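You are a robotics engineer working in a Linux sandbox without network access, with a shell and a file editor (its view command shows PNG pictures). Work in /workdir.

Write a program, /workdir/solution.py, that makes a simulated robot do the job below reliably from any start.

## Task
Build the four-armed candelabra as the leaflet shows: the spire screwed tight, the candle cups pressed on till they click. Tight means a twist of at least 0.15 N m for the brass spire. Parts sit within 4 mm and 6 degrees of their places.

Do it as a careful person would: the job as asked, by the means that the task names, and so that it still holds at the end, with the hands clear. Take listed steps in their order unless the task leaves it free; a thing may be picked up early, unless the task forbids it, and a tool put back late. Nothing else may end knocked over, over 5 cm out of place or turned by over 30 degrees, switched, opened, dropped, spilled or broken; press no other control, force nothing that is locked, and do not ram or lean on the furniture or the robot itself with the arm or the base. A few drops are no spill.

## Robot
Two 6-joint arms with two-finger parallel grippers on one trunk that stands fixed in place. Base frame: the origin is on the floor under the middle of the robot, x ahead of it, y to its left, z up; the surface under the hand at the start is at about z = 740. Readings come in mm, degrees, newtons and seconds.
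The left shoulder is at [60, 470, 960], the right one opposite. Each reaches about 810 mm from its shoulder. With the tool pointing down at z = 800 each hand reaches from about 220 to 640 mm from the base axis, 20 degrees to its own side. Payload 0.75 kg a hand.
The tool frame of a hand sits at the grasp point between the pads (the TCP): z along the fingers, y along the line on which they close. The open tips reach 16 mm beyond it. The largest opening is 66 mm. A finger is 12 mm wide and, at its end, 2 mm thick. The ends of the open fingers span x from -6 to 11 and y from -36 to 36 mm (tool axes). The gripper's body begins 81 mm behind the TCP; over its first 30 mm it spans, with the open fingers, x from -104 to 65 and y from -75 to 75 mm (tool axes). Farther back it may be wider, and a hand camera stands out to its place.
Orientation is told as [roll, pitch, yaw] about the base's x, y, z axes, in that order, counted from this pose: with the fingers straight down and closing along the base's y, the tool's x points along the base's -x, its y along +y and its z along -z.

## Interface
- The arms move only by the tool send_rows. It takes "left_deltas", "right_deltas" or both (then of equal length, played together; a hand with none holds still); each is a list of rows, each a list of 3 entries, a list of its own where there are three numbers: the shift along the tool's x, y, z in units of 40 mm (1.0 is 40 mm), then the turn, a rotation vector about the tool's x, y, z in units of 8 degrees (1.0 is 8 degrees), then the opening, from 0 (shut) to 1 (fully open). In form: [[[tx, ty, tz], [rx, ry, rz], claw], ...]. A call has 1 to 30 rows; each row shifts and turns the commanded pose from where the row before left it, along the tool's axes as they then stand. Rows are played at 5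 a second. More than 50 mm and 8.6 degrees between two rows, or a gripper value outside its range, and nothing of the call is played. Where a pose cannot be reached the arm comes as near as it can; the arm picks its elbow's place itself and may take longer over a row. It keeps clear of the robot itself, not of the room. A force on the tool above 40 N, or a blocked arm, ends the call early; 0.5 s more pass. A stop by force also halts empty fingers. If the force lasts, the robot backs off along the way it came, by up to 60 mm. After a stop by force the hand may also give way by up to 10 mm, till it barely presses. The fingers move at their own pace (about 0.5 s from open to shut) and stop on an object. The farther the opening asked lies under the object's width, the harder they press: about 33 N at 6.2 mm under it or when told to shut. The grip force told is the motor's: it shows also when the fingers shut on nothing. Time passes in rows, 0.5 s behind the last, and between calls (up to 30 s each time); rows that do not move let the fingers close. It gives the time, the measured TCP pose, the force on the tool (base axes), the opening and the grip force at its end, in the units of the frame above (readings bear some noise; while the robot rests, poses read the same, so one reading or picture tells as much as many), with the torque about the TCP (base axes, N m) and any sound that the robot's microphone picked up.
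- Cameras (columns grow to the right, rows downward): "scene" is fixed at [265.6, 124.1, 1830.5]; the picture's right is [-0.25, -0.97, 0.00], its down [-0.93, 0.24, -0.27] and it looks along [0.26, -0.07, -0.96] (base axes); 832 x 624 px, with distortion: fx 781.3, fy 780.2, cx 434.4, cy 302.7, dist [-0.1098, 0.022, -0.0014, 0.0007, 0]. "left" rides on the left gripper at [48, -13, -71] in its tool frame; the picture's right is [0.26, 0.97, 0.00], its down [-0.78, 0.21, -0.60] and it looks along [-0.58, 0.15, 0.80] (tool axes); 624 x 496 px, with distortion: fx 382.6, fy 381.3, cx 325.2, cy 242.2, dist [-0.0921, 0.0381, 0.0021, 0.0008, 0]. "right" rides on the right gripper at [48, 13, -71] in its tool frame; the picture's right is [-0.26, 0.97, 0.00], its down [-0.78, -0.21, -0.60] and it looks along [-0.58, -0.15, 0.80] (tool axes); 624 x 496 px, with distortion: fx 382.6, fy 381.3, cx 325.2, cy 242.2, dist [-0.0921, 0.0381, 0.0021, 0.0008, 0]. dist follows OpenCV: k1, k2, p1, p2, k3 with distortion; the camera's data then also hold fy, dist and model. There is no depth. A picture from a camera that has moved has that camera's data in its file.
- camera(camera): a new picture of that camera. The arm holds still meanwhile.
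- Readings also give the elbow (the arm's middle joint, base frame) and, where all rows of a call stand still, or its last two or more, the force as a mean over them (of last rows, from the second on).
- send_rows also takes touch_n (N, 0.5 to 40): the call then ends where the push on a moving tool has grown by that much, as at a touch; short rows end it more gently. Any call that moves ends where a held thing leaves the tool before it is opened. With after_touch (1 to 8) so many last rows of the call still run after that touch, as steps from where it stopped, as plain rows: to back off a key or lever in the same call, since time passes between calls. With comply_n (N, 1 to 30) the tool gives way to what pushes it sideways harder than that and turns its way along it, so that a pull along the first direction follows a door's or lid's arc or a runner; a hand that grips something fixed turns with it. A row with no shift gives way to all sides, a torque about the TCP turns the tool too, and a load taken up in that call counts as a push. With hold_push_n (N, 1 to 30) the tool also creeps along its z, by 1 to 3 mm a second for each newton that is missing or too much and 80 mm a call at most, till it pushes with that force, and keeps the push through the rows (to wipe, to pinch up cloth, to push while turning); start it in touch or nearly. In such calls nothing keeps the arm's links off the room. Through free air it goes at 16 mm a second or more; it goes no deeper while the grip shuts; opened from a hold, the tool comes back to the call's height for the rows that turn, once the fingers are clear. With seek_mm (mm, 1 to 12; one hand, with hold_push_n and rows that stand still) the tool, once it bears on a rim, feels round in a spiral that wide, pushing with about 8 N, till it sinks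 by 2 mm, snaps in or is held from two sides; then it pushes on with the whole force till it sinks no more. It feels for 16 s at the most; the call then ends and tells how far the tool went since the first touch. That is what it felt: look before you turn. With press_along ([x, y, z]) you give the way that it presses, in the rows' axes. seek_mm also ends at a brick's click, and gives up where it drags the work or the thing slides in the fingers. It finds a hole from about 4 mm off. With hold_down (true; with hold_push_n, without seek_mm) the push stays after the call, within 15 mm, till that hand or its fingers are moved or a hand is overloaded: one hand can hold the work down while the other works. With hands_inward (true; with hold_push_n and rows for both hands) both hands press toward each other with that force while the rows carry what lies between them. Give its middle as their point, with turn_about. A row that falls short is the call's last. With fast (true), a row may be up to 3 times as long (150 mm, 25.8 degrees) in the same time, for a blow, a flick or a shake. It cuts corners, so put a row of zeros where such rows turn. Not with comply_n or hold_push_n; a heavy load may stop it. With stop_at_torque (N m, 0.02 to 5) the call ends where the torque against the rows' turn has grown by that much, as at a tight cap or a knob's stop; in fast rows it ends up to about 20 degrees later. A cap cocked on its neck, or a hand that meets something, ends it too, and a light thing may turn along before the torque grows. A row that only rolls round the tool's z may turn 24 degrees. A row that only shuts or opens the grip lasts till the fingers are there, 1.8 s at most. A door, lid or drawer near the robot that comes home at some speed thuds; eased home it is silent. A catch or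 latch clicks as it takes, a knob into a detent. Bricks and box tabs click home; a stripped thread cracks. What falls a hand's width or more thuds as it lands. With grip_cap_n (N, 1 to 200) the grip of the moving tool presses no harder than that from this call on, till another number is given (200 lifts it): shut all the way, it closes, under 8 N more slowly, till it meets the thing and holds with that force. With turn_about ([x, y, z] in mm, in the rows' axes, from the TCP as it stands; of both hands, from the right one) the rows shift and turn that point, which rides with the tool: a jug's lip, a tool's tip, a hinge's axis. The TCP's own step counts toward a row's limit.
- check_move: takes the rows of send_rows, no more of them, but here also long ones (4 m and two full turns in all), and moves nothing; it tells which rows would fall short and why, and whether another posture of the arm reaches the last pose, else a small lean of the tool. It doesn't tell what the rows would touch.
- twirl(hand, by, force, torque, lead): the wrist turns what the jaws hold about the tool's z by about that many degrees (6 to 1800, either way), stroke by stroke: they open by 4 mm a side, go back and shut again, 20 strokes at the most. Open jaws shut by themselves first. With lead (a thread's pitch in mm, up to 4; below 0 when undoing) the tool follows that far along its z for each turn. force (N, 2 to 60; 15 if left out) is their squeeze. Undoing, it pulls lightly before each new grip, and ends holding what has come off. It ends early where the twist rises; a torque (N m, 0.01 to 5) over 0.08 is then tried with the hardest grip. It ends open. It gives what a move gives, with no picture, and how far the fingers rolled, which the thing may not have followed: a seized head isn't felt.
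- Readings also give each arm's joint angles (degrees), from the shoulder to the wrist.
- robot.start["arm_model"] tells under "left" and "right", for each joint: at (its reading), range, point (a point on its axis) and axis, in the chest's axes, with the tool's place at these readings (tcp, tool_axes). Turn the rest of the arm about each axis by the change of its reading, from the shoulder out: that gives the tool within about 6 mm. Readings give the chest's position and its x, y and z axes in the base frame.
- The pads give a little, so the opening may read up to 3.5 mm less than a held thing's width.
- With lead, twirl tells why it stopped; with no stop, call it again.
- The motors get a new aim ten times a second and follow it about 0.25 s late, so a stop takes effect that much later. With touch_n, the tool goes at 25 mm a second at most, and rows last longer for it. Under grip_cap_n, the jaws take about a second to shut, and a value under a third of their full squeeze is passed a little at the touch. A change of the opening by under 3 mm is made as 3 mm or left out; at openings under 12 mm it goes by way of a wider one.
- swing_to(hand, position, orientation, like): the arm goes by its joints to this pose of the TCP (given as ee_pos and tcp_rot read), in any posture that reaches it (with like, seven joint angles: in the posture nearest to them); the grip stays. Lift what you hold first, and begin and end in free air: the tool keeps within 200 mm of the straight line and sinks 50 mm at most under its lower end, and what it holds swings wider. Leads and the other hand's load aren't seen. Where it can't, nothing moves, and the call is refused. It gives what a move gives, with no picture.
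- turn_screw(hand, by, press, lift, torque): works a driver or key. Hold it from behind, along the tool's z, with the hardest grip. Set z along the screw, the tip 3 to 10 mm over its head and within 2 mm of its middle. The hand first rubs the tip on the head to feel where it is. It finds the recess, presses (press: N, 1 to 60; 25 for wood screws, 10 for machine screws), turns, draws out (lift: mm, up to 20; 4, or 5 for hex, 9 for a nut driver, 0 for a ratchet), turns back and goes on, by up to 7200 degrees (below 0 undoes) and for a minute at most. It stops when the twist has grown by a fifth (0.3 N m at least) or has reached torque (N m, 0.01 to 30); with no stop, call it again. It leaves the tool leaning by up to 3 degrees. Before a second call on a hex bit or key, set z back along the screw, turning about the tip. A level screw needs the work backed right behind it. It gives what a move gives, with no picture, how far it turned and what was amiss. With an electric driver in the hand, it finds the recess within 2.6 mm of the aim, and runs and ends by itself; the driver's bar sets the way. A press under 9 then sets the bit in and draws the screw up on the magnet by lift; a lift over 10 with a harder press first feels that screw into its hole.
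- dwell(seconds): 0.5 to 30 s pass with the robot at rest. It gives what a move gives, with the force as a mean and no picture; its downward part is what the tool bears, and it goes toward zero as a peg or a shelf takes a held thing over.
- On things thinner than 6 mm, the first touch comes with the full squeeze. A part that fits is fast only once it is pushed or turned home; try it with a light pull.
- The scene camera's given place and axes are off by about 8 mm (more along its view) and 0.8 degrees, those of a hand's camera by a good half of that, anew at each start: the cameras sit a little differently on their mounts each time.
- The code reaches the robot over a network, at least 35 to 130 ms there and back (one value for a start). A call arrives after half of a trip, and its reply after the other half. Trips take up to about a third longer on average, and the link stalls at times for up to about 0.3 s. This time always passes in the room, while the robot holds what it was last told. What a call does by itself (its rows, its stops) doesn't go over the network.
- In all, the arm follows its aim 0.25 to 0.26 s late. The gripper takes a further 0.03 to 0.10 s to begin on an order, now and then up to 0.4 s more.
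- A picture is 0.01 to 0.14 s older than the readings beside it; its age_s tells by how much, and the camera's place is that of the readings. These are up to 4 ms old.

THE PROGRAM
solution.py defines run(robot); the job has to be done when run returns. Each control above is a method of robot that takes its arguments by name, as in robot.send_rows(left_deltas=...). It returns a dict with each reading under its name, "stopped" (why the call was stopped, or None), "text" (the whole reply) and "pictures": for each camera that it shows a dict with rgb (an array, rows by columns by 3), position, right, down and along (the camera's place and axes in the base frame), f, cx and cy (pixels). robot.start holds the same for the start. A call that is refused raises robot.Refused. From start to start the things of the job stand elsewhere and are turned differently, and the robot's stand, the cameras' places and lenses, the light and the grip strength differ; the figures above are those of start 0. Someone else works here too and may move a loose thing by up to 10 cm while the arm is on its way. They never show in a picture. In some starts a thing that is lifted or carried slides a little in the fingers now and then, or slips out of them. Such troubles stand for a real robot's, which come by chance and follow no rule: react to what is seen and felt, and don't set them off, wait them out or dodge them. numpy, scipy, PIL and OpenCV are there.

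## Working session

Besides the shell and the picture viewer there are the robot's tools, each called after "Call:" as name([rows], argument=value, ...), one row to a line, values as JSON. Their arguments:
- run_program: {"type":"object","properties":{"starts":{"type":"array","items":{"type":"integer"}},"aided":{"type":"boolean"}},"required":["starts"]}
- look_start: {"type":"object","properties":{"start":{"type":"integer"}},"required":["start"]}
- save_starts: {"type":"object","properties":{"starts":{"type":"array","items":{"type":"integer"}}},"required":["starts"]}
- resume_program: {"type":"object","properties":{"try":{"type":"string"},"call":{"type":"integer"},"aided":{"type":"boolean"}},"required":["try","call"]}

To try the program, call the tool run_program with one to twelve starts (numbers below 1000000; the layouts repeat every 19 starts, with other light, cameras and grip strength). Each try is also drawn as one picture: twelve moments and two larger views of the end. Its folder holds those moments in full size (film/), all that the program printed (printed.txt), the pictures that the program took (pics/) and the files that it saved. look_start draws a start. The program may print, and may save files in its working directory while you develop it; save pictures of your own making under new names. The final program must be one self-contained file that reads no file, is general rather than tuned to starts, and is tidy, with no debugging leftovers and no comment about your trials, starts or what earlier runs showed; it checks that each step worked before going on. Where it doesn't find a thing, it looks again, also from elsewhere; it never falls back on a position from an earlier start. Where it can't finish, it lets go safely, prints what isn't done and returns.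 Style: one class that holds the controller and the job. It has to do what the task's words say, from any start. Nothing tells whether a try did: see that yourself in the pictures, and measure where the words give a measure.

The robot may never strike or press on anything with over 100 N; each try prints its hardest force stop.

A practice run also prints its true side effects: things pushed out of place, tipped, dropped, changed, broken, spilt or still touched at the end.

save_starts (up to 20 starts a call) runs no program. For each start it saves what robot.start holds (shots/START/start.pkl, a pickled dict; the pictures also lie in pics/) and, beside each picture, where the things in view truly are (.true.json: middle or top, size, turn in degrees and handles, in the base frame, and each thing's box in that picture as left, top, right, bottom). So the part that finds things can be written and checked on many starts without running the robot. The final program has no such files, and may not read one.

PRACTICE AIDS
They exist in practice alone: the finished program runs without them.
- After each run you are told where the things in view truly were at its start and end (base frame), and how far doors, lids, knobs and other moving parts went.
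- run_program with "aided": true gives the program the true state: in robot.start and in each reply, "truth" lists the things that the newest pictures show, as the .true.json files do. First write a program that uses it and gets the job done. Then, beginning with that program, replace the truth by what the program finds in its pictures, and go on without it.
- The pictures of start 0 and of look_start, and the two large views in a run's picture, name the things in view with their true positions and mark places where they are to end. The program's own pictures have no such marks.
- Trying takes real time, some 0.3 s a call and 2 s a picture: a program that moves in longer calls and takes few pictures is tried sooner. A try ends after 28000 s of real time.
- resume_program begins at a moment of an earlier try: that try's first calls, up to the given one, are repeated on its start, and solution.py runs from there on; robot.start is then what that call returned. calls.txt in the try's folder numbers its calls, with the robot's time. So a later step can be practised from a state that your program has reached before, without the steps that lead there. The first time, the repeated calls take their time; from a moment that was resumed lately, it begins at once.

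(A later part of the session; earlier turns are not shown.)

```bash
cd /workdir; sed -n 1,290p src/o_job.py
```

```text
    # ------------------------------------------------------------ going and looking

    def moved(self, hand, stopped):
        """Makes sure that a move has ended freely, with the load still in the hand."""
        arm = self.arms[hand]
        if arm.held and self.gap(hand) < 0.6 * arm.width - 2:
            part, arm.held, arm.load = arm.held, None, 0.0
            part.pose = rested(part.kind, self.tool(hand) @ arm.grip, self.tray)
            self.lose(part, "has slipped out")
        if stopped:
            self.doubt = EVERYTHING
            raise Trouble(f"the {hand} arm was stopped: {stopped}")

    def lose(self, part, how):
        part.sure, part.failures, self.doubt = False, part.failures + 1, max(self.doubt, SOMETHING)
        raise Trouble(f"the {part.kind} {how}")

    def go(self, hand, goal):
        """Takes the arm to a posture if there is a free way; tells whether there was."""
        path = self.route(hand, goal) if np.isfinite(goal).all() else None
        if path is not None:
            self.moved(hand, self.sweep(hand, path))
        return path is not None

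    def park(self, hand):
        return np.abs(self.joints(hand) - PARK).max() < 0.1 or self.go(hand, PARK)

    def travel(self, hand, tool):
        if not self.go(hand, inverse(hand, tool)) and not (self.park(OTHER[hand]) and self.go(hand, inverse(hand, tool))):
            raise Trouble(f"the {hand} arm has no free way")

    def look(self, hand, points, eyes=(), **wishes):
        """A view of the points from another side than from these eyes; an empty list if none can be had."""
        for q in self.viewpoints(hand, points, eyes, **wishes):
            if self.go(hand, q):
                return [self.snap(hand)]
        return []

    def eye(self, hand, tool):
        return (tool @ self.mount(hand))[:3, 3]

    def survey(self):
        """Pictures of the whole table from all cameras."""
        views = []
        for hand in HANDS:
            self.park(OTHER[hand])
            for q in SURVEY[spare_room(self.room(), hand, SURVEY, OPEN, COARSE_PROBES) > 14]:
                views += [self.snap(hand)] if self.go(hand, q) else []
            self.park(hand)
        return [self.snap("scene")] + views

    def look_around(self, place):
        """Pictures of a place on the table from all sides that can be reached."""
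        views, points = [], place + lattice([-40, 0, 40], [-40, 0, 40], [10])
        for hand in HANDS:
            self.park(OTHER[hand])
            for _ in range(3):
                views += self.look(hand, points, [v.pose[:3, 3] for v in views], ranges=(270, 340), heights=(35, 50, 65, 80))
            self.park(hand)
        return [self.snap("scene")] + views

    # ------------------------------------------------------------ knowing where things are

    def missing(self):
        return {kind: count - sum(p.kind == kind and p.sure for p in self.parts) for kind, count in COUNT.items()}

    def metal(self, views, low=TABLE_LOW, high=TABLE_HIGH):
        """The volume of metal that the views show, without the leaflet's print."""
        volume = metal_volume(views, low, high)
        cells = np.argwhere(volume)
        x, y, z = carry(invert(self.leaflet), low + cells * CELL).T
        volume[tuple(cells[(x > 0.57 * z - 4) & (np.abs(y) < 230) | (over_floor(self.tray, low + cells * CELL) < -1)].T)] = 0
        return volume

    def search(self, views, least=LEAST_MERIT, low=TABLE_LOW, high=TABLE_HIGH):
        """Looks for the parts whose places are not known. Returns the place of most of the metal that is left over."""
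        volume, known = self.metal(views, low, high), [p for p in self.standing() if p.sure]
        for found in find_parts(views, self.missing(), volume, low, known, self.tray, least):
            missed = [p for p in self.parts if p.kind == found.kind and not p.sure]
            if missed:
                part = min(missed, key=lambda p: norm(p.pose[:3, 3] - found.pose[:3, 3]))
                part.pose, part.sure = found.pose, True
            else:
                self.parts.append(SimpleNamespace(kind=found.kind, pose=found.pose, sure=True, failures=0))
        rest = ndimage.uniform_filter(np.abs(volume).sum(2), 15)
        return np.r_[low[:2] + CELL * np.array(np.unravel_index(rest.argmax(), rest.shape)), TABLE]

    def search_near(self, place, least):
        reach = np.array([140, 140, 200])
        self.search(self.look_around(place), least, np.maximum(TABLE_LOW, place - reach), np.minimum(TABLE_HIGH, place + reach))

    def search_all(self, views):
        """Searches the whole table, and looks more closely wherever metal is left over while a part is missing."""
        for least in (0.7, 0.62, LEAST_MERIT):
            place = self.search(views, least)
            if not any(self.missing().values()):
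                break
            views += self.look_around(place)
        else:
            self.search(views)

    def take_stock(self):
        """Finds lost parts near where they were; failing that, checks every part against new views of the table."""
        for part in [p for p in self.parts if not p.sure and p.failures < 3] * (self.doubt == SOMETHING):
            if not part.sure:
                self.search_near(part.pose[:3, 3], 0.75)
        if self.doubt == EVERYTHING or not all(p.sure for p in self.parts):
            views = self.survey()
            if self.built:
                self.find_work(views)
            for part in self.loose():
                seen = judge(part.kind, part.pose, views, cover_of(self.standing(part)), self.tray, (5, 3, 2))
                part.pose, part.sure = seen.pose, seen.merit > 0.7
            self.search_all(views)
        self.parts, self.doubt = [p for p in self.parts if p.sure], NOTHING

    def refit(self, part, views):
        """Fits a loose part to new views; returns by how many mm it was off. It counts as lost if they don't show it."""
        cover, before = cover_of(self.standing(part)), part.pose
        fits = [judge(part.kind, before, views, cover, self.tray, spans, 220) for spans in ((3, 2, 1.5), (9, 7, 5, 3, 2, 1.5))]
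        best = max(fits, key=lambda p: p.merit)
        best = max([best] + [judge(part.kind, pose, views, cover, self.tray, (3, 2, 1.5), 220) for pose in look_alikes(best)[1:]],
                   key=lambda p: p.merit * (1.03 if p is best else 1))
        if min(best.merit, judge(part.kind, best.pose, views[-1:], cover, self.tray, (1.5,), 400).merit) < LEAST_MERIT / 2:
            self.lose(part, "is not where it was")
        part.pose = nearest_like(part.kind, best.pose, before)
        return norm(carry(part.pose, SHAPES[part.kind].inner) - carry(before, SHAPES[part.kind].inner)).max()

    def work_shape(self):
        return solid([moved(SHAPES[p.kind], invert(self.built[0].pose) @ p.pose) for p in self.built], rod=True)

    def move_work(self, foot):
        change = foot @ invert(self.built[0].pose)
        for part in self.built:
            part.pose = change @ part.pose
        return change

    def follow_work(self, views, others=()):
        """Fits the candelabra, as far as it is built, to new views; returns how far it has moved, as a pose."""
        foot = self.built[0].pose
        work = belief(self.work_shape(), foot, (4, 4, 1.5, 0.004, 0.004, 0.02), foot)
        fit([work, *others], views, (8, 5, 3, 2), cover_of([]), [0.2] + [1.5] * (len(views) - 1), 400)
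        if work.support < LEAST_SUPPORT:
            self.doubt = EVERYTHING
            raise Trouble("the candelabra is not where it was")
        return self.move_work(work.pose)

    def find_work(self, views):
        """Finds the candelabra in views of the whole table, wherever it has been moved."""
        foot, shape = self.built[0].pose, self.work_shape()
        places = [p[:2, 3] - foot[:2, 3] for p in propose("foot", self.metal(views), TABLE_LOW, 1)]
        guesses = [foot] + [shift(*place, 0) @ foot @ turn(2, yaw) for place in places for yaw in rad(np.arange(0, 360, 15))]
        fits = [fit([belief(shape, pose, (6, 6, 1.5, 0.004, 0.004, 0.1), pose)], best_views(views, shape, pose, 6), (10, 6, 3, 2),
                    cover_of([])) for pose in guesses]
        self.move_work(max(fits, key=lambda b: b.support * (1.25 if b is fits[0] else 1)).pose)

    def held_belief(self, hand, slip=np.zeros(6)):
        """Where the held part is; it can slide along the pads and turn, most easily about the line on which they close."""
        arm, pads = self.arms[hand], shift(PAD_MIDDLE, 0, 8)
        pivot = self.tool(hand) @ pads
        return belief(SHAPES[arm.held.kind], pivot @ nudged(np.eye(4), slip) @ invert(pads) @ arm.grip, GRIP_SPREAD, pivot)

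    def regard(self, hand, views):
        """Finds how the held part sits in the fingers, where it may have slid or swung; returns by how many mm."""
        arm, cover, before = self.arms[hand], cover_of(self.standing()), self.arms[hand].grip
        slips = [np.zeros(6), *self.chance.normal(size=(20, 6)) * GRIP_SPREAD * ([2.5, 1, 2.5, 1, 3.5, 1] if arm.firm else [3, 3, 3, 7, 4, 7])]
        fits = [fit([self.held_belief(hand, slip)], views, (7, 5, 3, 2, 1.5), cover, [0.2] + [1.5] * (len(views) - 1)) for slip in slips]
        best = max(fits, key=lambda b: b.support * min(1, b.count / (fits[0].count + 1)) * (1.25 if b is fits[0] else 1))
        arm.held.pose = best.pose
        arm.grip, points = invert(self.tool(hand)) @ best.pose, best.shape.inner
        return norm(carry(nearest_like(arm.held.kind, arm.grip, before), points) - carry(before, points)).max()

    # ------------------------------------------------------------ taking and setting down

    def grip(self, hand, opening):
        arm = self.arms[hand]
        arm.opening = opening
        return self.play(hand, self.rows_to(hand, [arm.command] * 4))

    def take(self, part, move, plan):
        """Looks at a part, planning anew if it lies otherwise than thought, and grips it. Returns the hand."""
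        views, shape = [], SHAPES[part.kind]
        for _ in range(4):
            hand, grasp = move.hand, invert(part.pose) @ move.start @ move.grasp
            hover = part.pose @ grasp @ shift(0, 0, -HOVER)
            self.park(OTHER[hand])
            views = views or self.look(hand, carry(part.pose, shape.inner), [self.eye(hand, hover)])
            self.travel(hand, hover)
            views.append(self.snap(hand))
            if self.refit(part, views) < 2.5:
                break
            move = plan()
            if not move:
                raise Trouble(f"the {part.kind} cannot be taken as it lies")
        else:
            self.lose(part, "does not lie still")
        arm = self.arms[hand]
        arm.grip, arm.width, arm.release, arm.firm = invert(grasp), move.width, move.opening, move.firm
        self.close_on(hand, part)
        return hand

    def close_on(self, hand, part):
        """Moves in on a part from just before it, and grips it."""
        arm = self.arms[hand]
        tool, arm.opening = part.pose @ invert(arm.grip), arm.release
        self.moved(hand, self.glide(hand, tool @ shift(0, 0, -24)))
        self.settle(hand, tool @ shift(0, 0, -24), 1.5, 1)
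        self.moved(hand, self.glide(hand, tool, 6, free=False))
        self.grip(hand, 0)
        if not (arm.width - 4 if arm.firm else 0.45 * arm.width) < self.gap(hand) < arm.width + 3.5:
            self.grip(hand, arm.release)
            self.glide(hand, tool @ shift(0, 0, -HOVER))
            self.lose(part, "was missed by the fingers")
        arm.held, arm.load, arm.width = part, MASS[part.kind], min(arm.width, self.gap(hand) + 3)

    def lift(self, hand):
        self.moved(hand, self.glide(hand, shift(0, 0, LIFT) @ self.tool(hand), 7, free=False))
        self.regard(hand, [self.snap(hand)])

    def let_go(self, hand):
        """Opens the fingers and draws them back."""
        arm = self.arms[hand]
        part, tool = arm.held, self.tool(hand)
        part.pose, arm.held, arm.load = tool @ arm.grip, None, 0.0
        self.relax(hand)
        self.grip(hand, arm.release)
        self.moved(hand, self.glide(hand, tool @ shift(0, 0, -HOVER), 7, free=False))

    def set_down(self, hand, pose):
        """Sets the held part down in this pose, on the table or in the rack."""
        arm = self.arms[hand]
        part = arm.held
        if part.kind == "arm" and pose[2, 2] > 0.99 and norm(pose[:2, 3] - self.rack.pose[:2, 3]) < 80:
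            self.put_on(hand, pose, TENON, [self.rack])
            return self.let_go(hand)
        self.travel(hand, shift(0, 0, LIFT - 10) @ pose @ invert(arm.grip))
        self.check_grip(hand, [self.snap(hand)])
        tool = nearest_like(part.kind, pose, part.pose) @ invert(arm.grip)
        self.moved(hand, self.glide(hand, shift(0, 0, 8) @ tool, 8))
        self.moved(hand, self.glide(hand, shift(0, 0, -2.5) @ tool, 3, free=False))
        self.let_go(hand)
        part.pose = rested(part.kind, part.pose, self.tray)

    def check_grip(self, hand, views):
        if self.regard(hand, views) > 6:
            raise Trouble(f"the {self.arms[hand].held.kind} has shifted in the fingers")

    def put_aside(self, hand):
        """Sets the held part down out of the way: in a pose in which it rests or else as upright as can be."""
        part = self.arms[hand].held
        for leans in [RESTS[part.kind]] + [[lean, -lean] for lean in range(25, 180, 25)]:
            move = self.plan_move(part, self.rests(part, leans, 180), None, -30, regrasp=False)
            if move:
                self.set_down(hand, move.end)
                return leans is RESTS[part.kind] or self.lose(part, "may have tipped")
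        raise Trouble(f"the {part.kind} cannot be set down")

    # ------------------------------------------------------------ putting a part on its seat

    def sight(self, hand, goal, slide, hosts, views):
        """Measures the held part and the mouth of its seat in the same views; returns the goal as it truly lies."""
        arm, frame = self.arms[hand], hosts[0].pose
        self.check_grip(hand, views)
        held = self.held_belief(hand)
        if hosts is self.built:
            goal, frame = self.follow_work(views, [held]) @ goal, hosts[0].pose
        mouth = goal @ shift(0, 0, 0 if arm.held.kind == "arm" else slide)
        centre, cover = (invert(frame) @ mouth)[:3, 3], cover_of(self.standing())
        shape = solid([cropped(moved(SHAPES[p.kind], invert(frame) @ p.pose), centre, MOUTH_RANGE) for p in hosts],
                      rod=hosts is self.built)
        seat = belief(shape, frame, (2, 2, 1.5, 0.015, 0.015, 0.015), mouth)
        fit([seat, held], views, (4, 2.5, 1.5, 1), cover[norm(cover - mouth[:3, 3]) > MOUTH_RANGE + 6],
            [0.2] + [1.5] * (len(views) - 1), 300)
        arm.grip = invert(self.tool(hand)) @ held.pose
        goal = seat.pose @ invert(frame) @ goal
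        return goal if SHAPES[arm.held.kind].folds else nearest_like(arm.held.kind, goal, held.pose)

    def height_over(self, hand, goal):
        """Where the held part's leading end is, in the axes of its goal."""
        arm = self.arms[hand]
        end = shift(0, 0, -TENON * (arm.held.kind == "arm"))
        return (invert(goal @ end) @ self.tool(hand) @ arm.grip @ end)[:3, 3]

    def slide_on(self, hand, goal, slide):
        """Lowers the held part along its seat's axis, feeling about where it catches. Tells how far from home it is."""
        arm, caught = self.arms[hand], 0
        proud = PROUD.get(arm.held.kind, 0)
        while caught < 9:
            height = self.height_over(hand, goal)[2]
            aim = max(height - (5 if caught else 9 if height > slide - 22 else 36), proud - 3)
```

```bash
cd /workdir; sed -n 290,560p src/o_job.py; cat src/z_run.py; cat dev/harness.py; cat dev/sum.sh
```

```text
            aim = max(height - (5 if caught else 9 if height > slide - 22 else 36), proud - 3)
            angle, reach = 2.4 * caught, np.interp(caught, [1, 2, 8], [0, 1, 2.2])
            twist = rad(dict(hub=1.8, arm=0.7).get(arm.held.kind, 0) * caught) * (-1) ** caught
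            target = goal @ shift(reach * np.cos(angle), reach * np.sin(angle), aim) @ turn(2, twist)
            self.moved(hand, self.glide(hand, target @ invert(arm.grip), 3 if height - aim < 10 else 6, free=False))
            reached = self.height_over(hand, goal)[2]
            if reached < proud + 2.5 and aim < proud + 1:
                break
            caught = caught + 1 if reached > aim + 2.5 else 0
        return reached

    def press(self, hand, goal):
        """Presses the held cup down, harder and harder, till it clicks or gives way."""
        clicks = self.clicks
        for force in range(6, 22, 3):
            stopped, (x, y, z) = self.push(hand, -force * goal[:3, 2]), self.height_over(hand, goal)
            if stopped or self.clicks > clicks or np.hypot(x, y) > 7 or z < -9:
                break
        self.relax(hand)

    def put_on(self, hand, goal, slide, hosts):
        """Slides the held part onto its seat, while the other hand watches from the side. Returns the seat."""
        arm, helper, eyes, clicks = self.arms[hand], OTHER[hand], [], self.clicks
        part = arm.held
        self.travel(hand, goal @ shift(0, 0, slide + 12) @ invert(arm.grip))
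        for _ in range(2):
            way = goal @ shift(0, 0, np.linspace(0, slide, 4)) @ invert(arm.grip)
            avoid = [block_obstacle(*b) for tool in [*way, way[0] @ shift(0, 0, -HOVER)] for b in arm_blocks(hand, inverse(hand, tool), OPEN)[:7]
                     if np.isfinite(b[1]).all()]
            mouth = carry(goal, lattice([-5, 5], [-5, 5], np.array([-3, 4, 11]) + (0 if part.kind == "arm" else slide)))
            side = self.look(helper, mouth, eyes + [self.eye(hand, self.tool(hand))], heights=(8, 20, 35), avoid=avoid)
            eyes += [view.pose[:3, 3] for view in side]
            for again in range(3):
                views = [self.snap(hand)] + ([self.snap(helper) for _ in side] if again else side)
                goal = self.sight(hand, goal, slide, hosts, views)
                near = norm(self.height_over(hand, goal) - [0, 0, slide + 5]) < 3
                self.settle(hand, goal @ shift(0, 0, slide + 5) @ invert(arm.grip))
                self.moved(hand, None)
                if near:
                    break
            on = self.slide_on(hand, goal, slide) < max(0.4 * slide, PROUD.get(part.kind, 0) + 3.5)
            if on and part.kind == "cup" and self.clicks == clicks:
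                self.press(hand, goal)
            if self.clicks > clicks if part.kind == "cup" else on:
                return goal
            self.moved(hand, self.glide(hand, goal @ shift(0, 0, slide + 12) @ invert(arm.grip), 6, free=False))
        part.failures, arm.firm = part.failures + 1, False
        raise Trouble(f"the {part.kind} does not go on")

    def twist(self, hand):
        """The torque that is read against a clockwise roll of the tool, friction included."""
        return -np.dot(self.reply[hand + "_ft_torque"], self.tool(hand)[:3, 2])

    def screw(self, hand, height):
        """Turns the spire, which the hand holds on the rod's tip, stroke by stroke; tells whether it got tight.

        Long strokes run it down till the twist rises. Short ones then tighten it as far as the pads hold."""
        arm, friction, snug, firm = self.arms[hand], [], False, 0
        self.park(OTHER[hand])
        spire, arm.held, arm.load = arm.held, None, 0.0
        for stroke in range(24):
            start, twists = SIDE[hand] * arm.q[5], []
            for step in range(1, 5) if snug else ():
                self.roll(hand, start + rad(3.5) * step)
                twists.append(self.twist(hand) - np.mean(friction))
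            snug = np.mean(twists[1:]) > TIGHT / 2 if snug else bool(self.roll(hand, STROKE, 11, stop_at_torque=0.12))
            firm += bool(twists) and np.sort(twists)[-2] > TIGHT + 0.02
            height = max(0, height - (SIDE[hand] * arm.q[5] - start) / (2 * np.pi) * PITCH)
            self.note(stroke, snug, twists, height)
            self.relax(hand)
            self.grip(hand, SPIRE_OPENING)
            self.moved(hand, self.roll(hand, rad(7) * (stroke % 3) - STROKE))
            friction.append(-self.twist(hand))
            spire.pose = self.built[0].pose @ SEATS["spire"][1][0] @ shift(0, 0, height)
            spire.pose = self.follow_work([self.snap(hand)], [belief(SHAPES["spire"], spire.pose, (3.0, 0.01))]) @ spire.pose
            tool = nearest_like("spire", spire.pose @ shift(0, 0, 19.5 - height) @ turn(0, np.pi), self.tool(hand))
            if firm == 3:
                break
            self.settle(hand, tool @ shift(-2 * snug, 0, 0), 0.7)
            self.relax(hand)
            self.grip(hand, 0)
            if self.gap(hand) < 14:
                break
        self.grip(hand, SPIRE_OPENING)
        self.moved(hand, self.glide(hand, tool @ shift(0, 0, -HOVER - 12), 7, free=False))
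        arm.grip = invert(tool) @ spire.pose
        return firm > 0

    def measure_seat(self, part, goal, views):
        """Fits a part that was put on. Returns its seat and how far from that it is, which is infinite if it isn't there."""
        fits = [belief(SHAPES[part.kind], pose, (1.5, 1.5, 4, 0.04, 0.04, 0.04)) for pose in (part.pose, goal)]
        goal = self.follow_work(views, fits[:1]) @ goal
        seen = max([fits[0], fit(fits[1:], fits[0].views, (5, 3, 2), cover_of(self.built))], key=lambda b: b.support)
        part.pose = seen.pose
        return goal, abs((invert(goal) @ seen.pose)[2, 3]) if seen.support > LEAST_SUPPORT else np.inf

    def install(self, hand, goal, slide):
        """Puts the held part on its seat, makes it fast and sees that it is home."""
        part, helper = self.arms[hand].held, OTHER[hand]
        goal = self.put_on(hand, goal, slide, self.built)
        for attempt in range(3):
            if attempt:
                self.close_on(hand, part)
            if part.kind == "spire":
                self.tight = self.screw(hand, np.clip(self.height_over(hand, goal)[2], 0, THREAD))
            else:
                if attempt:
                    self.slide_on(hand, goal, slide)
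                self.let_go(hand)
            views = [self.snap(hand), self.snap(helper)]
            goal, off = self.measure_seat(part, goal, views)
            if off > 2.5:
                views += self.look(helper, carry(goal, SHAPES[part.kind].inner), [v.pose[:3, 3] for v in views], heights=(8, 20, 35))
                goal, off = self.measure_seat(part, goal, views)
            if part.kind == "cup" or off < 2.5 and (self.tight or part.kind != "spire"):
                break
            if off == np.inf:
                self.lose(part, "has not stayed on its seat")
        else:
            self.faults += [f"the {part.kind} sits {off:.0f} mm off its seat"] * int(off > 4)
        part.pose = part.pose if SHAPES[part.kind].folds else goal
        self.built.append(part)

    # ------------------------------------------------------------ the steps

    def loose(self, *kinds):
        """The parts, of these kinds or of any, that are yet to be built in and whose places are known."""
        return [p for p in self.standing(self.rack, *self.built) if p.sure and p.kind in (kinds or COUNT)]

    def open_seats(self, kind):
        """The seats that wait for a part of this kind, the hardest to reach first."""
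        host, seats, _ = SEATS[kind]
        seats = [p.pose @ seat for p in self.built if p.kind == host for seat in seats]
        seats = [s for s in seats if all(p.kind != kind or norm(p.pose[:2, 3] - s[:2, 3]) > 15 for p in self.built)]
        return sorted(seats, key=lambda s: -norm(s[:3, 3] - shoulder("left" if kind == "arm" else "right")))

    def covered(self, part):
        """Whether another part lies on this one."""
        others = [shape_obstacle(SHAPES[p.kind], p.pose) for p in self.loose() if p is not part]
        rising = carry(shift(0, 0, np.arange(8, LIFT, 3)) @ part.pose, SHAPES[part.kind].cloud[:, :3])
        return np.sum(distances(others, rising).min(0) < 1) > 12

    def free_up(self, parts):
        """Takes up one of these parts, or else a neighbour, by whatever grasp there is."""
        def apart(a, b):
            return distance_to_shape(SHAPES[a.kind], a.pose, carry(b.pose, SHAPES[b.kind].cloud[:, :3])).min()
        near = [p for p in self.loose() if p.kind != "foot" and any(p is not q and apart(p, q) < FAR for q in parts)]
        for part in sorted([p for p in parts if p.kind != "foot"] + near, key=lambda p: 2 * self.covered(p) + p.failures // 2):
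            def plan():
                return self.plan_take(part, self.room(part)) or self.plan_take(part, self.room(part), rough=True)
            move = plan()
            if move:
                return self.lift(self.take(part, move, plan))
        self.doubt = EVERYTHING
        raise Trouble(f"no {parts[0].kind} can be taken")

    def stand_foot(self):
        """Clears a way for the foot, which is too heavy to lift, and slides it to the site."""
        foot = self.loose("foot")[0]
        way, blockers = np.linspace(foot.pose[:2, 3], self.site[:2, 3], 12), []
        for part in self.loose(*SEATS):
            apart = norm(carry(part.pose, SHAPES[part.kind].cloud[:, :3])[:, None, :2] - way).min(0)
            blockers += [part] * int(part.failures < 3 and (apart[-1] < 105 or apart.min() < min(68, apart[0] - 3)))
        move = None if blockers else self.plan_drag(foot, self.site)
        if not move:
            for part in blockers:
                part.failures += 1
            return self.free_up(blockers or [foot])
        hand = self.take(foot, move, lambda: self.plan_drag(foot, self.site))
        arm = self.arms[hand]
        goal = nearest_like("foot", self.site, foot.pose) @ invert(arm.grip)
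        try:
            self.moved(hand, self.glide(hand, goal, 6, free=False))
            behind = step_between(self.tool(hand), goal) * [1, 1, 0, 0, 0, 0]
            self.moved(hand, self.glide(hand, nudged(goal, np.clip(behind, -30, 30)), 6, free=False))
        finally:
            if arm.held:
                self.let_go(hand)
        views = [self.snap(hand)]
        views += self.look(OTHER[hand], carry(foot.pose, SHAPES["foot"].inner), [views[0].pose[:3, 3]], ranges=(250, 300))
        seen = fit([belief(SHAPES["foot"], foot.pose, (8, 8, 5, 0.1, 0.1, 0.02), foot.pose)], views, (14, 9, 5, 3, 2),
                   cover_of(self.standing(foot)), [0.2] + [1.5] * (len(views) - 1), 400)
        if seen.support < LEAST_SUPPORT:
            self.lose(foot, "is not where it was left")
        foot.pose, foot.failures = seen.pose, foot.failures + 1
        off = step_between(nearest_like("foot", self.site, foot.pose), foot.pose)
        if norm(off[3:5]) < rad(3) and (norm(off[:2]) < 18 and abs(off[5]) < rad(15) or foot.failures > 3):
            foot.pose = facing(self.site[:3, 2], foot.pose[:3, 0], foot.pose[:3, 3])
            self.built.append(foot)

    def fetch(self, kind, goals, rise):
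        """Takes up the part of this kind that is easiest to bring to the goal."""
        move = part = None
        for regrasp in (False, True):
            for candidate in (p for p in self.loose(kind) if not self.covered(p)):
                better = self.plan_move(candidate, goals, rise, move.score if move else -12, regrasp)
                move, part = (better, candidate) if better else (move, part)
        if not move:
            return self.free_up(self.loose(kind))
        self.lift(self.take(part, move, lambda: self.plan_move(part, goals, rise)))

    def advance(self, kind):
        """Does the next thing that brings a part of this kind nearer to its place."""
        hand = next((hand for hand in HANDS if self.arms[hand].held), None)
        if hand and (self.doubt or self.arms[hand].held.kind != kind):
            return self.put_aside(hand)
        if self.doubt or not (hand or self.loose(kind)):
            self.doubt = self.doubt or EVERYTHING
            return self.take_stock()
        if kind == "foot":
            return self.stand_foot()
        goals, slide = np.array(self.open_seats(kind)[:1]), SEATS[kind][2]
        if not hand:
            return self.fetch(kind, goals, slide + 12)
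        move = self.plan_move(self.arms[hand].held, goals, slide + 12, -30)
        if not move:
            return self.put_aside(hand)
        return self.set_down(hand, move.end) if move.goal is None else self.install(hand, move.end, slide)

    def get_ready(self):
        """Calibrates the robot and finds the tray, the leaflet and the parts."""
        for hand in HANDS:
            self.moved(hand, self.sweep(hand, [PARK]))
        views = self.survey()
        marks = self.calibrate(views).marks
        self.tray, self.leaflet = find_tray(views), find_leaflet(marks)
        self.furniture = furniture(self.tray, self.leaflet)
        self.rack = SimpleNamespace(kind="rack", pose=self.tray @ RACK_PLACE, sure=True)
        place = (self.tray @ shift(-TRAY_HALF[0] - 88, 10 - self.tray[1, 3], 0))[:3, 3]
        self.parts, self.site = [self.rack], facing(self.tray[:3, 2], np.array([1.0, 0, 0]), place)
        self.search_all(views)

    def to_do(self):
        """How many parts of each kind are yet to be built in, in the leaflet's order."""
        left = {kind: count - sum(p.kind == kind for p in self.built) for kind, count in COUNT.items()}
        return {kind: count for kind, count in left.items() if count}

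    def attempt(self, step, *arguments):
        try:
            step(*arguments)
        except (Trouble, ValueError, self.robot.Refused) as trouble:
            print(trouble)

    def build(self):
        """Does the whole job, and tells what is left undone if it cannot."""
        idle = 0
        while self.to_do() and idle < PATIENCE:
            done = len(self.built)
            self.attempt(self.get_ready) if self.site is None else self.attempt(self.advance, next(iter(self.to_do())))
            idle = 0 if len(self.built) > done else idle + 1
        for hand in HANDS:
            for _ in range(3):
                self.attempt(self.put_aside if self.arms[hand].held else self.park, hand)
        self.faults += [f"{count} x {kind} not built in" for kind, count in self.to_do().items()]
        self.faults += ["the spire is not tight"] * (not self.tight)
        print("Not done: " + "; ".join(self.faults) if self.faults else "The candelabra is built.")


def run(robot):
    CandelabraBuilder(robot).build()


import pickle, time, os, traceback, glob
np.set_printoptions(precision=1, suppress=True, linewidth=200)
cv2.setNumThreads(1)
LOG=open('log.txt','a',buffering=1)
def log(*a): print(*a,file=LOG)
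FITS=[]
_fit=fit
def fit(beliefs,*a,**k):
    before=[b.pose for b in beliefs]; r=_fit(beliefs,*a,**k); FITS.append((beliefs,before)); del FITS[:-12]; return r
def _overlay(v,items,centre,radius,size=330):
    c,d=project(v,centre[None]); r=min(radius*v.lens[0,0]/max(d[0],30),330); s=size/2/r; M=np.array([[s,0,size/2-s*c[0,0]],[0,s,size/2-s*c[0,1]]])
    im=cv2.warpAffine(np.ascontiguousarray(v.rgb[...,::-1]),M,(size,size),flags=cv2.INTER_CUBIC)
    for (sh,T),col in zip(items,((0,0,255),(255,255,0),(0,255,0))):
        P,A,O=outline(sh,carry(invert(T),v.pose[None,:3,3])[0],int(150*max(1,sh.reach/radius)**1.5)); P=carry(T,P)
        if len(P):
            for p in project(v,P[in_sight(v,P)])[0]@M[:,:2].T+M[:,2]: cv2.circle(im,(int(p[0]*16),int(p[1]*16)),14,col,-1,cv2.LINE_AA,4)
    return im
def sd(a,b): d=step_between(a,b); return f'{d[:3]}{np.degrees(d[3:])}'
def tilt(T): return round(float(np.degrees(np.arccos(-T[2,2]))))
class Dev(CandelabraBuilder):
    def __init__(self, robot):
        for h in HANDS: robot.start['pictures'].setdefault(h,dict(along=[0,0,1.],right=[1.,0,0],position=[0,0,0]))
        self.all_views=[]; self.calls=[]; self.t0=time.time(); self.ncall=0; self.nfig=0; super().__init__(robot); os.makedirs('fig',exist_ok=True)
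    def say(self,*a): log(f'[{self.ncall}]',*a)
    def fig(self,label,views,items,centre,radius):
        if not views: return
        im=np.hstack([_overlay(v,items,centre,radius) for v in views[-3:]]); self.nfig+=1
        cv2.putText(im,f'{self.ncall} {label}',(4,16),0,.55,(255,255,255),2); cv2.imwrite(f'fig/{self.ncall:04d}_{self.nfig:03d}_{label}.jpg',im)
    def call(self, control, **a):
        self.ncall+=1; r=super().call(control, **a)
        self.calls.append((self.ncall,control,{k:v for k,v in a.items() if 'deltas' not in k},{k:v for k,v in r.items() if k not in('pictures','truth')},{h:(x.q,x.command) for h,x in self.arms.items()}))
        if r['stopped']: self.say('   STOP',control,r['stopped'])
        for k in r:
            if 'sound' in k or 'hear' in k: self.say('   SOUND',r[k])
        return r
    def snap(self, camera):
        self.ncall+=1; v=super().snap(camera); v.ncall=self.ncall; w=copy(v); w.rgb=w.blocks=None; w.maps=[]; self.all_views.append(w); return v
    def calibrate(self,views):
        r=super().calibrate(views); self.say('calib',r.sightings,'jitter',np.sqrt((r.jitter[:,:3]**2).mean()).round(2)); return r
    def refit(self,part,views):
        before=part.pose; merits=[]; global judge; j=judge
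        def spy(*a,**k): r=j(*a,**k); merits.append(round(float(r.merit),2)); return r
        judge=spy
        try: return super().refit(part,views)
        finally:
            judge=j; sh=SHAPES[part.kind]; self.say('  refit',part.kind,merits,sd(before@shift(*sh.middle),part.pose@shift(*sh.middle)),f'low {over_floor(self.tray,carry(part.pose,sh.cloud[:,:3])).min():.1f}')
            self.keep(part.kind,part.pose,views,'refit'); self.fig('refit_'+part.kind,views,[(sh,part.pose)],carry(part.pose,sh.middle[None])[0],sh.reach*1.3)
    def take(self,part,move,plan):
        self.say('take',part.kind,part.pose[:3,3].round(),move.hand,'tilt',tilt(move.start@move.grasp),tilt(move.end@move.grasp),f'w {move.width:.1f} score {move.score:.1f}','seat' if move.goal is not None else 'rest',f't={time.time()-self.t0:.0f}')
        h=super().take(part,move,plan); self.say(f'  gripped {self.gap(h):.1f}'); return h
    def regard(self,h,views):
        a=self.arms[h]; g=a.grip; global fit; f=fit; sup=[]
        def spy(*x,**k): r=f(*x,**k); sup.append(r); return r
        fit=spy
        try: r=super().regard(h,views)
        finally: fit=f
        b=[s for s in sup if s.pose is a.held.pose][0]; P=shift(PAD_MIDDLE,0,8)
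        self.say(f'  held {a.held.kind} gap {self.gap(h):.1f} moved {r:.1f} sup {sup[0].support:.2f}/{sup[0].count} max {max(s.support for s in sup):.2f}','' if b is sup[0] else f'SWITCH {b.support:.2f}/{b.count}',sd(P,a.grip@invert(g)@P))
        if len(views)==1 or r>4: self.fig('held_'+a.held.kind,b.views,[(b.shape,b.pose)],carry(b.pose,b.shape.middle[None])[0],b.shape.reach*1.3)
        return r
    def push(self,h,F):
        r=super().push(h,F); self.say(f'   push {norm(F):.0f}',self.tool(h)[:3,3],self.reply.get(h+'_mean force'),self.gap(h)); return r
    def search(self,views,*a):
        before=[(p,p.sure) for p in self.parts]; t=time.process_time(); r=super().search(views,*a)
        new=[p for p in self.parts if p.sure and not any(p is q and s for q,s in before)]
        self.say('search',len(views),a[:1],f'{time.process_time()-t:.0f}s',*[f'{p.kind}{p.pose[:3,3].round().astype(int)}' for p in new],'missing',{k:c for k,c in self.missing().items() if c})
        if len(new)<6:
            for p in new: sh=SHAPES[p.kind]; self.fig('found_'+p.kind,best_views(views,sh,p.pose,3),[(sh,p.pose)],carry(p.pose,sh.middle[None])[0],sh.reach*1.6)
        return r
    def attempt(self,step,*a):
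        try: step(*a)
        except (Trouble,ValueError,self.robot.Refused) as t:
            self.say('TROUBLE',t,'|',' '.join(f.name for f in traceback.extract_tb(t.__traceback__)[1:]))
            if not isinstance(t,Trouble): log(traceback.format_exc())
        if self.site is not None: self.save()
        if self.stop_when(self): raise SystemExit
    stop_when=staticmethod(lambda b:False)
    def stand_foot(self):
        try: super().stand_foot()
        finally:
            f=[p for p in self.parts if p.kind=='foot'][0]; self.say('foot',sd(nearest_like('foot',self.site,f.pose),f.pose),len(self.built),*[f'sup {x[0][0].support:.2f} {sd(np.eye(4),x[0][0].motion)}' for x in FITS[-1:]])
    def let_go(self,h):
        self.say(f'  let go gap {self.gap(h):.1f}'); super().let_go(h)
    def follow_work(self,views,others=()):
        try: return super().follow_work(views,others)
        finally:
            b=FITS[-1][0][0]; self.say(f'  work sup {b.support:.2f} n {b.count}',sd(np.eye(4),b.motion),'slack',*[(a.pose-v.pose)[:3,3] for a,v in zip(b.views[1:],views[1:])])
    def sight(self,hand,goal,slide,hosts,views):
        g=super().sight(hand,goal,slide,hosts,views); s,h=FITS[-1][0]; a=self.arms[hand]
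        self.say(f'  sight seat {s.support:.2f}/{s.count}',sd(np.eye(4),s.motion),f'held {h.support:.2f}/{h.count}',sd(np.eye(4),h.motion),'at',self.height_over(hand,g))
        self.keep(a.held.kind,h.pose,s.views,'sight'); self.fig('sight_'+a.held.kind,s.views,[(s.shape,s.pose),(h.shape,h.pose)],s.pivot[:3,3]+[0,0,6],40); return g
    def slide_on(self,hand,goal,slide):
        self.trace=(hand,goal); self.steps=[self.height_over(hand,goal)]
        try: return super().slide_on(hand,goal,slide)
        finally: self.trace=None; self.say('  slide',slide,*self.steps)
    trace=None
    def glide(self,hand,*a,**k):
        r=super().glide(hand,*a,**k)
        if self.trace and self.arms[hand].held: self.steps.append(self.height_over(*self.trace))
        return r
    def measure_seat(self,part,goal,views):
        r=super().measure_seat(part,goal,views); w,s=FITS[-2][0]; s=max([s,FITS[-1][0][0]],key=lambda b:b.support); self.say('  SEATED',part.kind,f'{r[1]:.1f} sup {s.support:.2f}/{s.count}',sd(nearest_like(part.kind,r[0],part.pose),part.pose))
        self.keep(part.kind,s.pose,s.views,'seated'); self.fig('seated_'+part.kind,s.views,[(w.shape,w.pose),(s.shape,s.pose)],carry(s.pose,s.shape.middle[None])[0],max(45,s.shape.reach*1.3)); return r
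    def set_down(self,hand,pose):
        self.say('  set down',pose[:3,3].round(),tilt(pose@invert(self.arms[hand].grip))); return super().set_down(hand,pose)
    KEEP=('arms','scene_errors','casts','sample_views','tray','leaflet','rack','site','parts','built','ncall','doubt','clicks','tight','faults')
    def save(self):
        small={}
        for c,v in self.sample_views.items(): w=small[c]=copy(v); w.maps=[]; w.blocks=None; w.rgb=np.broadcast_to(np.uint8(0),v.rgb.shape).copy()[:,:,:0]
        pickle.dump({k:getattr(self,k) for k in self.KEEP}|dict(sample_views=small),open(f'state_{self.ncall}.pkl','wb'))
    def restore(self,run,call):
        self.__dict__.update(pickle.load(open(glob.glob(f'/workdir/runs/{run}*/state_{call}.pkl')[0],'rb'))); self.furniture=furniture(self.tray,self.leaflet)
        for a in self.arms.values(): a.load=getattr(a,'load',0.0)
        for p in self.parts: p.pose=facing(p.pose[:3,2],p.pose[:3,0],p.pose[:3,3])
        self.call('dwell',seconds=.5)
    def note(self,*a): self.say('   ',*[np.round(x,2) if isinstance(x,(list,float)) else [l for l in x.split('\n') if not l.startswith(('left_','right_','chest','time','right joints','left joints'))] if isinstance(x,str) else x for x in a])
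    sets=None
    def keep(self,kind,pose,views,tag):
        if self.sets is not None:
            vs=[copy(v) for v in views]
            for v in vs: v.maps=[]
            self.sets.append((kind,pose,vs,tag,self.ncall,[(p.kind,p.pose) for p in self.standing()]))
    def truth(self,name):
        t=self.robot.camera(camera='scene').get('truth') or []; self.ncall+=1
        return [(np.round(x['centre'],1).tolist(),x.get('yaw'),x.get('tilt')) for x in t if name in x['name']]
    def dump(self, name='log.pkl'):
        if self.sets: pickle.dump(self.sets,open('sets.pkl','wb'))
        pickle.dump(dict(views=self.all_views,calls=self.calls,arms=self.arms,scene=self.scene_errors,casts=self.casts),open(name,'wb'))

def drive(robot,prepare=None,stop=None,sets=False):
    b=Dev(robot)
    if sets: b.sets=[]
    if stop: b.stop_when=stop
    try:
        if prepare: prepare(b)
        b.build()
    except SystemExit: pass
    except Exception: log(traceback.format_exc())
    finally: b.say(f'END built {len(b.built)} faults {b.faults} t={time.time()-b.t0:.0f} cpu={time.process_time():.0f}'); b.dump()
#!/bin/bash
for p in "$@"; do for d in /workdir/runs/$p*; do echo "== $(basename $d)"; grep -E "TROUBLE|Traceback|Error|END|STOP|SOUND (thud|crack)|search|SWITCH" $d/log.txt | cut -c1-${W:-190} | head -${N:-30}; done; done
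```

```bash
cd /workdir; cut -c1-210 runs/029_start9/log.txt | grep -nE "^\[(2[2-9][0-9]|3[0-6][0-9])\]" | cut -d: -f2- | head -90
```

```text
[223]   slide 12 [-0.6 -0.5 15.7] [-0.3  0.3 11.1] [-0.3  0.2 11.1] [ 0.   0.4 11. ] [ 0.1  0.8 10.9] [-0.   0.7 11.1] [-0.   0.6 11. ] [ 0.3  1.4 10.9] [ 0.2 -0.3 11. ] [ 1.2  1.2 11.1]
[224] TROUBLE the spire does not go on | advance install put_on
[224]   set down [275. 140. 736.] 3
[226]   held spire gap 22.6 moved 2.1 sup 0.23/102 max 0.23  [ 0.8  0.2 -1.1][-0.8 -1.2 -0.1]
[228]   let go gap 22.6
[231] take spire [276. 140. 736.] left tilt 0 0 w 22.2 score -0.2 seat t=448
[236]   refit spire [0.59, 0.58, 0.81] [0.9 1.2 3.1][-0.   1.4 -0. ] low 2.9
[238]   refit spire [0.57, 0.57, 0.85] [-0.1 -0.3  0. ][-0.8 -0.5  0. ] low 2.9
[241]   gripped 22.8
[243]   held spire gap 22.8 moved 1.6 sup 0.19/99 max 0.23  [-0.3 -0.  -1.2][0.5 1.  0. ]
[247]   held spire gap 22.8 moved 4.0 sup 0.38/281 max 0.38  [-0.6  0.2  0.2][ 1.3  3.9 -0.3]
[247]   work sup 0.26 n 599 [-0.3  0.2 -1. ][ 0.1  0.  -0.1] slack [0.9 2.  0.8]
[247]   sight seat 0.29/321 [ 1.   0.4 -0.2][-0.1 -0.   0. ] held 0.35/379 [ 0.1  0.1 -0.1][-0.   0.4 -0.1] at [-0.2 -0.6 23.4]
[252]   held spire gap 22.8 moved 0.9 sup 0.37/286 max 0.37  [-0.3 -0.   0.7][-0.  -0.7  0.1]
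[252]   work sup 0.27 n 587 [-0.3 -0.1 -0.4][ 0. -0.  0.] slack [1.3 1.9 0.5]
[252]   sight seat 0.29/315 [ 1.1  0.4 -0.3][-0.1  0.1  0. ] held 0.35/381 [ 0.1  0.  -0.2][ 0.   0.2 -0. ] at [-0.7  0.6 17.1]
[261]   slide 12 [-0.7  0.6 17.1] [-0.5  0.5 13.2] [-0.4  0.6 13.1] [-0.1  0.9 12.8] [ 0.5  1.4 12.9] [ 0.6  1.5 12.8] [ 0.6  1.  12.8] [ 0.5  1.5 12.8] [ 0.3  0.4 12.7] [ 1.4  1.  12.6]
[265]   held spire gap 22.8 moved 2.3 sup 0.35/306 max 0.39  [ 0.2  0.  -1.5][-1.3  2.5  0.2]
[265]   work sup 0.28 n 477 [-0.3 -0.   0.7][0.  0.1 0.1] slack [0.7 1.  1.8]
[265]   sight seat 0.27/359 [0.9 0.2 0.3][ 0.  -0.2  0. ] held 0.34/306 [-0.2  0.1  0.2][ 0.1  0.9 -0.1] at [-1.6  0.3 23.7]
[269]   held spire gap 22.8 moved 1.4 sup 0.39/233 max 0.41  [0.  0.1 0.1][-0.5 -1.7 -0.1]
[269]   work sup 0.26 n 457 [-0.  -0.1 -0.1][ 0.  0. -0.] slack [0.8 1.2 1.6]
[269]   sight seat 0.28/334 [0.8 0.1 0.2][ 0.  -0.1  0. ] held 0.36/323 [ 0.   0.  -0.1][ 0.   0.3 -0. ] at [-0.9  0.9 16.2]
[274]   slide 12 [ 0.1 -0.3 16.5] [2.1 2.  9.8] [2.5 2.5 7.8]
[276]     0 False [] 5.63
[278]    SOUND thud
[280]   work sup 0.34 n 263 [-1.4  1.  -0.3][-0.  -0.1 -1. ] slack
[288]   work sup 0.33 n 277 [ 0.5  0.5 -0.4][ 0.1 -0.  -0.4] slack [0. 0. 0.]
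[288]   SEATED spire inf sup 0.10/113 [3.  2.1 1.4][ 1.2 -1.2 -0. ]
[290]   work sup 0.33 n 404 [-0.   0.1  0. ][ 0. -0. -0.] slack [0. 0. 0.] [0.2 1.  0.6]
[290]   SEATED spire 3.0 sup 0.10/429 [ 3.3  3.2 -3. ][ 1.3 -0.3 -0. ]
[290] TROUBLE a straight move is out of reach | advance install close_on glide glide
[290] take spire [324.  14. 909.] left tilt 1 0 w 21.4 score 0.4 seat t=553
[296]   refit spire [0.01, 0.02, 0.03] [0. 0. 0.][0. 0. 0.] low 172.6
[296] TROUBLE the spire is not where it was | advance fetch take take refit refit lose
[311] search 7 (0.75,) 5s missing {'spire': 1}
[342] search 15 (0.7,) 5s spire[244 189 750] missing {}
[342] take spire [244. 189. 750.] left tilt 55 40 w 22.3 score -2.7 rest t=646
[346]   refit spire [0.6, 0.56, 1.03] [-0.  -0.2 -0.5][ 0.7  2.  -0.8] low 1.3
[350]   gripped 22.6
[352]   held spire gap 22.6 moved 6.5 sup 0.27/99 max 0.42 SWITCH 0.42/101 [ 3.4 -0.8 -4.6][ 0.2  1.  -3.9]
[352]   set down [250. 126. 748.] 56
[354]   held spire gap 22.3 moved 0.9 sup 0.47/100 max 0.48  [ 0.3  0.1 -0.4][0.3 0.5 0.3]
[356]   let go gap 22.3
[359] take spire [249. 126. 749.] left tilt 56 40 w 22.3 score -3.7 rest t=678
[363]   refit spire [0.24, 0.56, 1.14] [-7.6 -0.2  1.1][-2.   2.3 -5.7] low 1.7
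[365]   refit spire [0.44, 0.52, 0.74] [-0.1 -0.5  1.6][ 1.2 -2.2  1.2] low 2.6
[367]   refit spire [0.47, 0.47, 1.06] [ 0.8  0.6 -1.1][-1.1  2.3  0.1] low 2.3
[369]   refit spire [0.48, 0.49, 0.8] [-0.  -0.1  0.1][ 0.2 -0.4  0.1] low 2.3
```

```bash
cd /workdir; cat dev/figs.py; ls runs/029_start9/fig | grep -i spire | head -60; python3 dev/figs.py 029_start9 '02[0-9][0-9]*sight_spire' ; ls runs/029_start9; ls shots | head -50
```

```text
import sys,glob,cv2,numpy as np
run=sys.argv[1]; pats=sys.argv[2:] or ['']
fs=sorted(f for f in glob.glob(f'/workdir/runs/{run}*/fig/*.jpg') if any(p in f.split('/')[-1] for p in pats))
ims=[cv2.imread(f) for f in fs]; rows=[]; cur=[]; W=1650
for im in ims:
    if sum(i.shape[1] for i in cur)+im.shape[1]>W: rows.append(cur); cur=[]
    cur.append(im)
rows.append(cur); rows=[np.hstack(r) for r in rows]; W=max(r.shape[1] for r in rows)
cv2.imwrite('/workdir/view/f.png',np.vstack([np.pad(r,((0,0),(0,W-r.shape[1]),(0,0))) for r in rows])); print(len(fs))
0158_017_refit_spire.jpg
0163_018_held_spire.jpg
0165_019_held_spire.jpg
0175_020_refit_spire.jpg
0177_021_refit_spire.jpg
0182_022_held_spire.jpg
0186_023_sight_spire.jpg
0190_024_sight_spire.jpg
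0207_025_sight_spire.jpg
0211_026_sight_spire.jpg
0226_027_held_spire.jpg
0236_028_refit_spire.jpg
0238_029_refit_spire.jpg
0243_030_held_spire.jpg
0247_031_held_spire.jpg
0247_032_sight_spire.jpg
0252_033_sight_spire.jpg
0265_034_sight_spire.jpg
0269_035_sight_spire.jpg
0288_036_seated_spire.jpg
0290_037_seated_spire.jpg
0296_038_refit_spire.jpg
0342_039_found_spire.jpg
0346_040_refit_spire.jpg
0352_041_held_spire.jpg
0354_042_held_spire.jpg
0363_043_refit_spire.jpg
0365_044_refit_spire.jpg
0367_045_refit_spire.jpg
0369_046_refit_spire.jpg
0374_047_held_spire.jpg
0376_048_held_spire.jpg
0385_049_refit_spire.jpg
0387_050_refit_spire.jpg
0392_051_held_spire.jpg
0395_052_held_spire.jpg
0404_053_refit_spire.jpg
0406_054_refit_spire.jpg
0412_055_held_spire.jpg
0416_056_sight_spire.jpg
0421_057_sight_spire.jpg
0557_058_seated_spire.jpg
0559_059_seated_spire.jpg
calls.txt
fig
film
film.png
log.pkl
log.txt
pics
printed.txt
solution.py
state_100.pkl
state_1030.pkl
state_1040.pkl
state_1056.pkl
state_1088.pkl
state_1097.pkl
state_1104.pkl
state_1118.pkl
state_1147.pkl
state_1160.pkl
state_1175.pkl
state_1176.pkl
state_121.pkl
state_132.pkl
state_153.pkl
state_163.pkl
state_170.pkl
state_182.pkl
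state_224.pkl
state_231.pkl
state_243.pkl
state_290.pkl
state_296.pkl
state_342.pkl
state_352.pkl
state_359.pkl
state_374.pkl
state_381.pkl
state_392.pkl
state_400.pkl
state_41.pkl
state_412.pkl
state_559.pkl
state_57.pkl
state_571.pkl
state_586.pkl
state_598.pkl
state_624.pkl
state_635.pkl
state_650.pkl
state_662.pkl
state_67.pkl
state_678.pkl
state_689.pkl
state_719.pkl
state_724.pkl
state_739.pkl
state_749.pkl
state_763.pkl
state_766.pkl
state_770.pkl
state_775.pkl
state_807.pkl
state_818.pkl
state_846.pkl
state_878.pkl
state_888.pkl
state_89.pkl
state_907.pkl
state_923.pkl
state_955.pkl
state_959.pkl
state_963.pkl
state_967.pkl
state_998.pkl
0
1
10
11
12
13
14
15
16
17
18
2
3
4
5
6
7
8
9Traceback (most recent call last):
  File "/workdir/dev/figs.py", line 8, in <module>
    rows.append(cur); rows=[np.hstack(r) for r in rows]; W=max(r.shape[1] for r in rows)
                            ~~~~~~~~~^^^
    return _nx.concatenate(arrs, 1, dtype=dtype, casting=casting)
           ~~~~~~~~~~~~~~~^^^^^^^^^^^^^^^^^^^^^^^^^^^^^^^^^^^^^^^
ValueError: need at least one array to concatenate
```

```bash
cd /workdir; python3 dev/figs.py 029_start9 sight_spire seated_spire
```

```text
14
```

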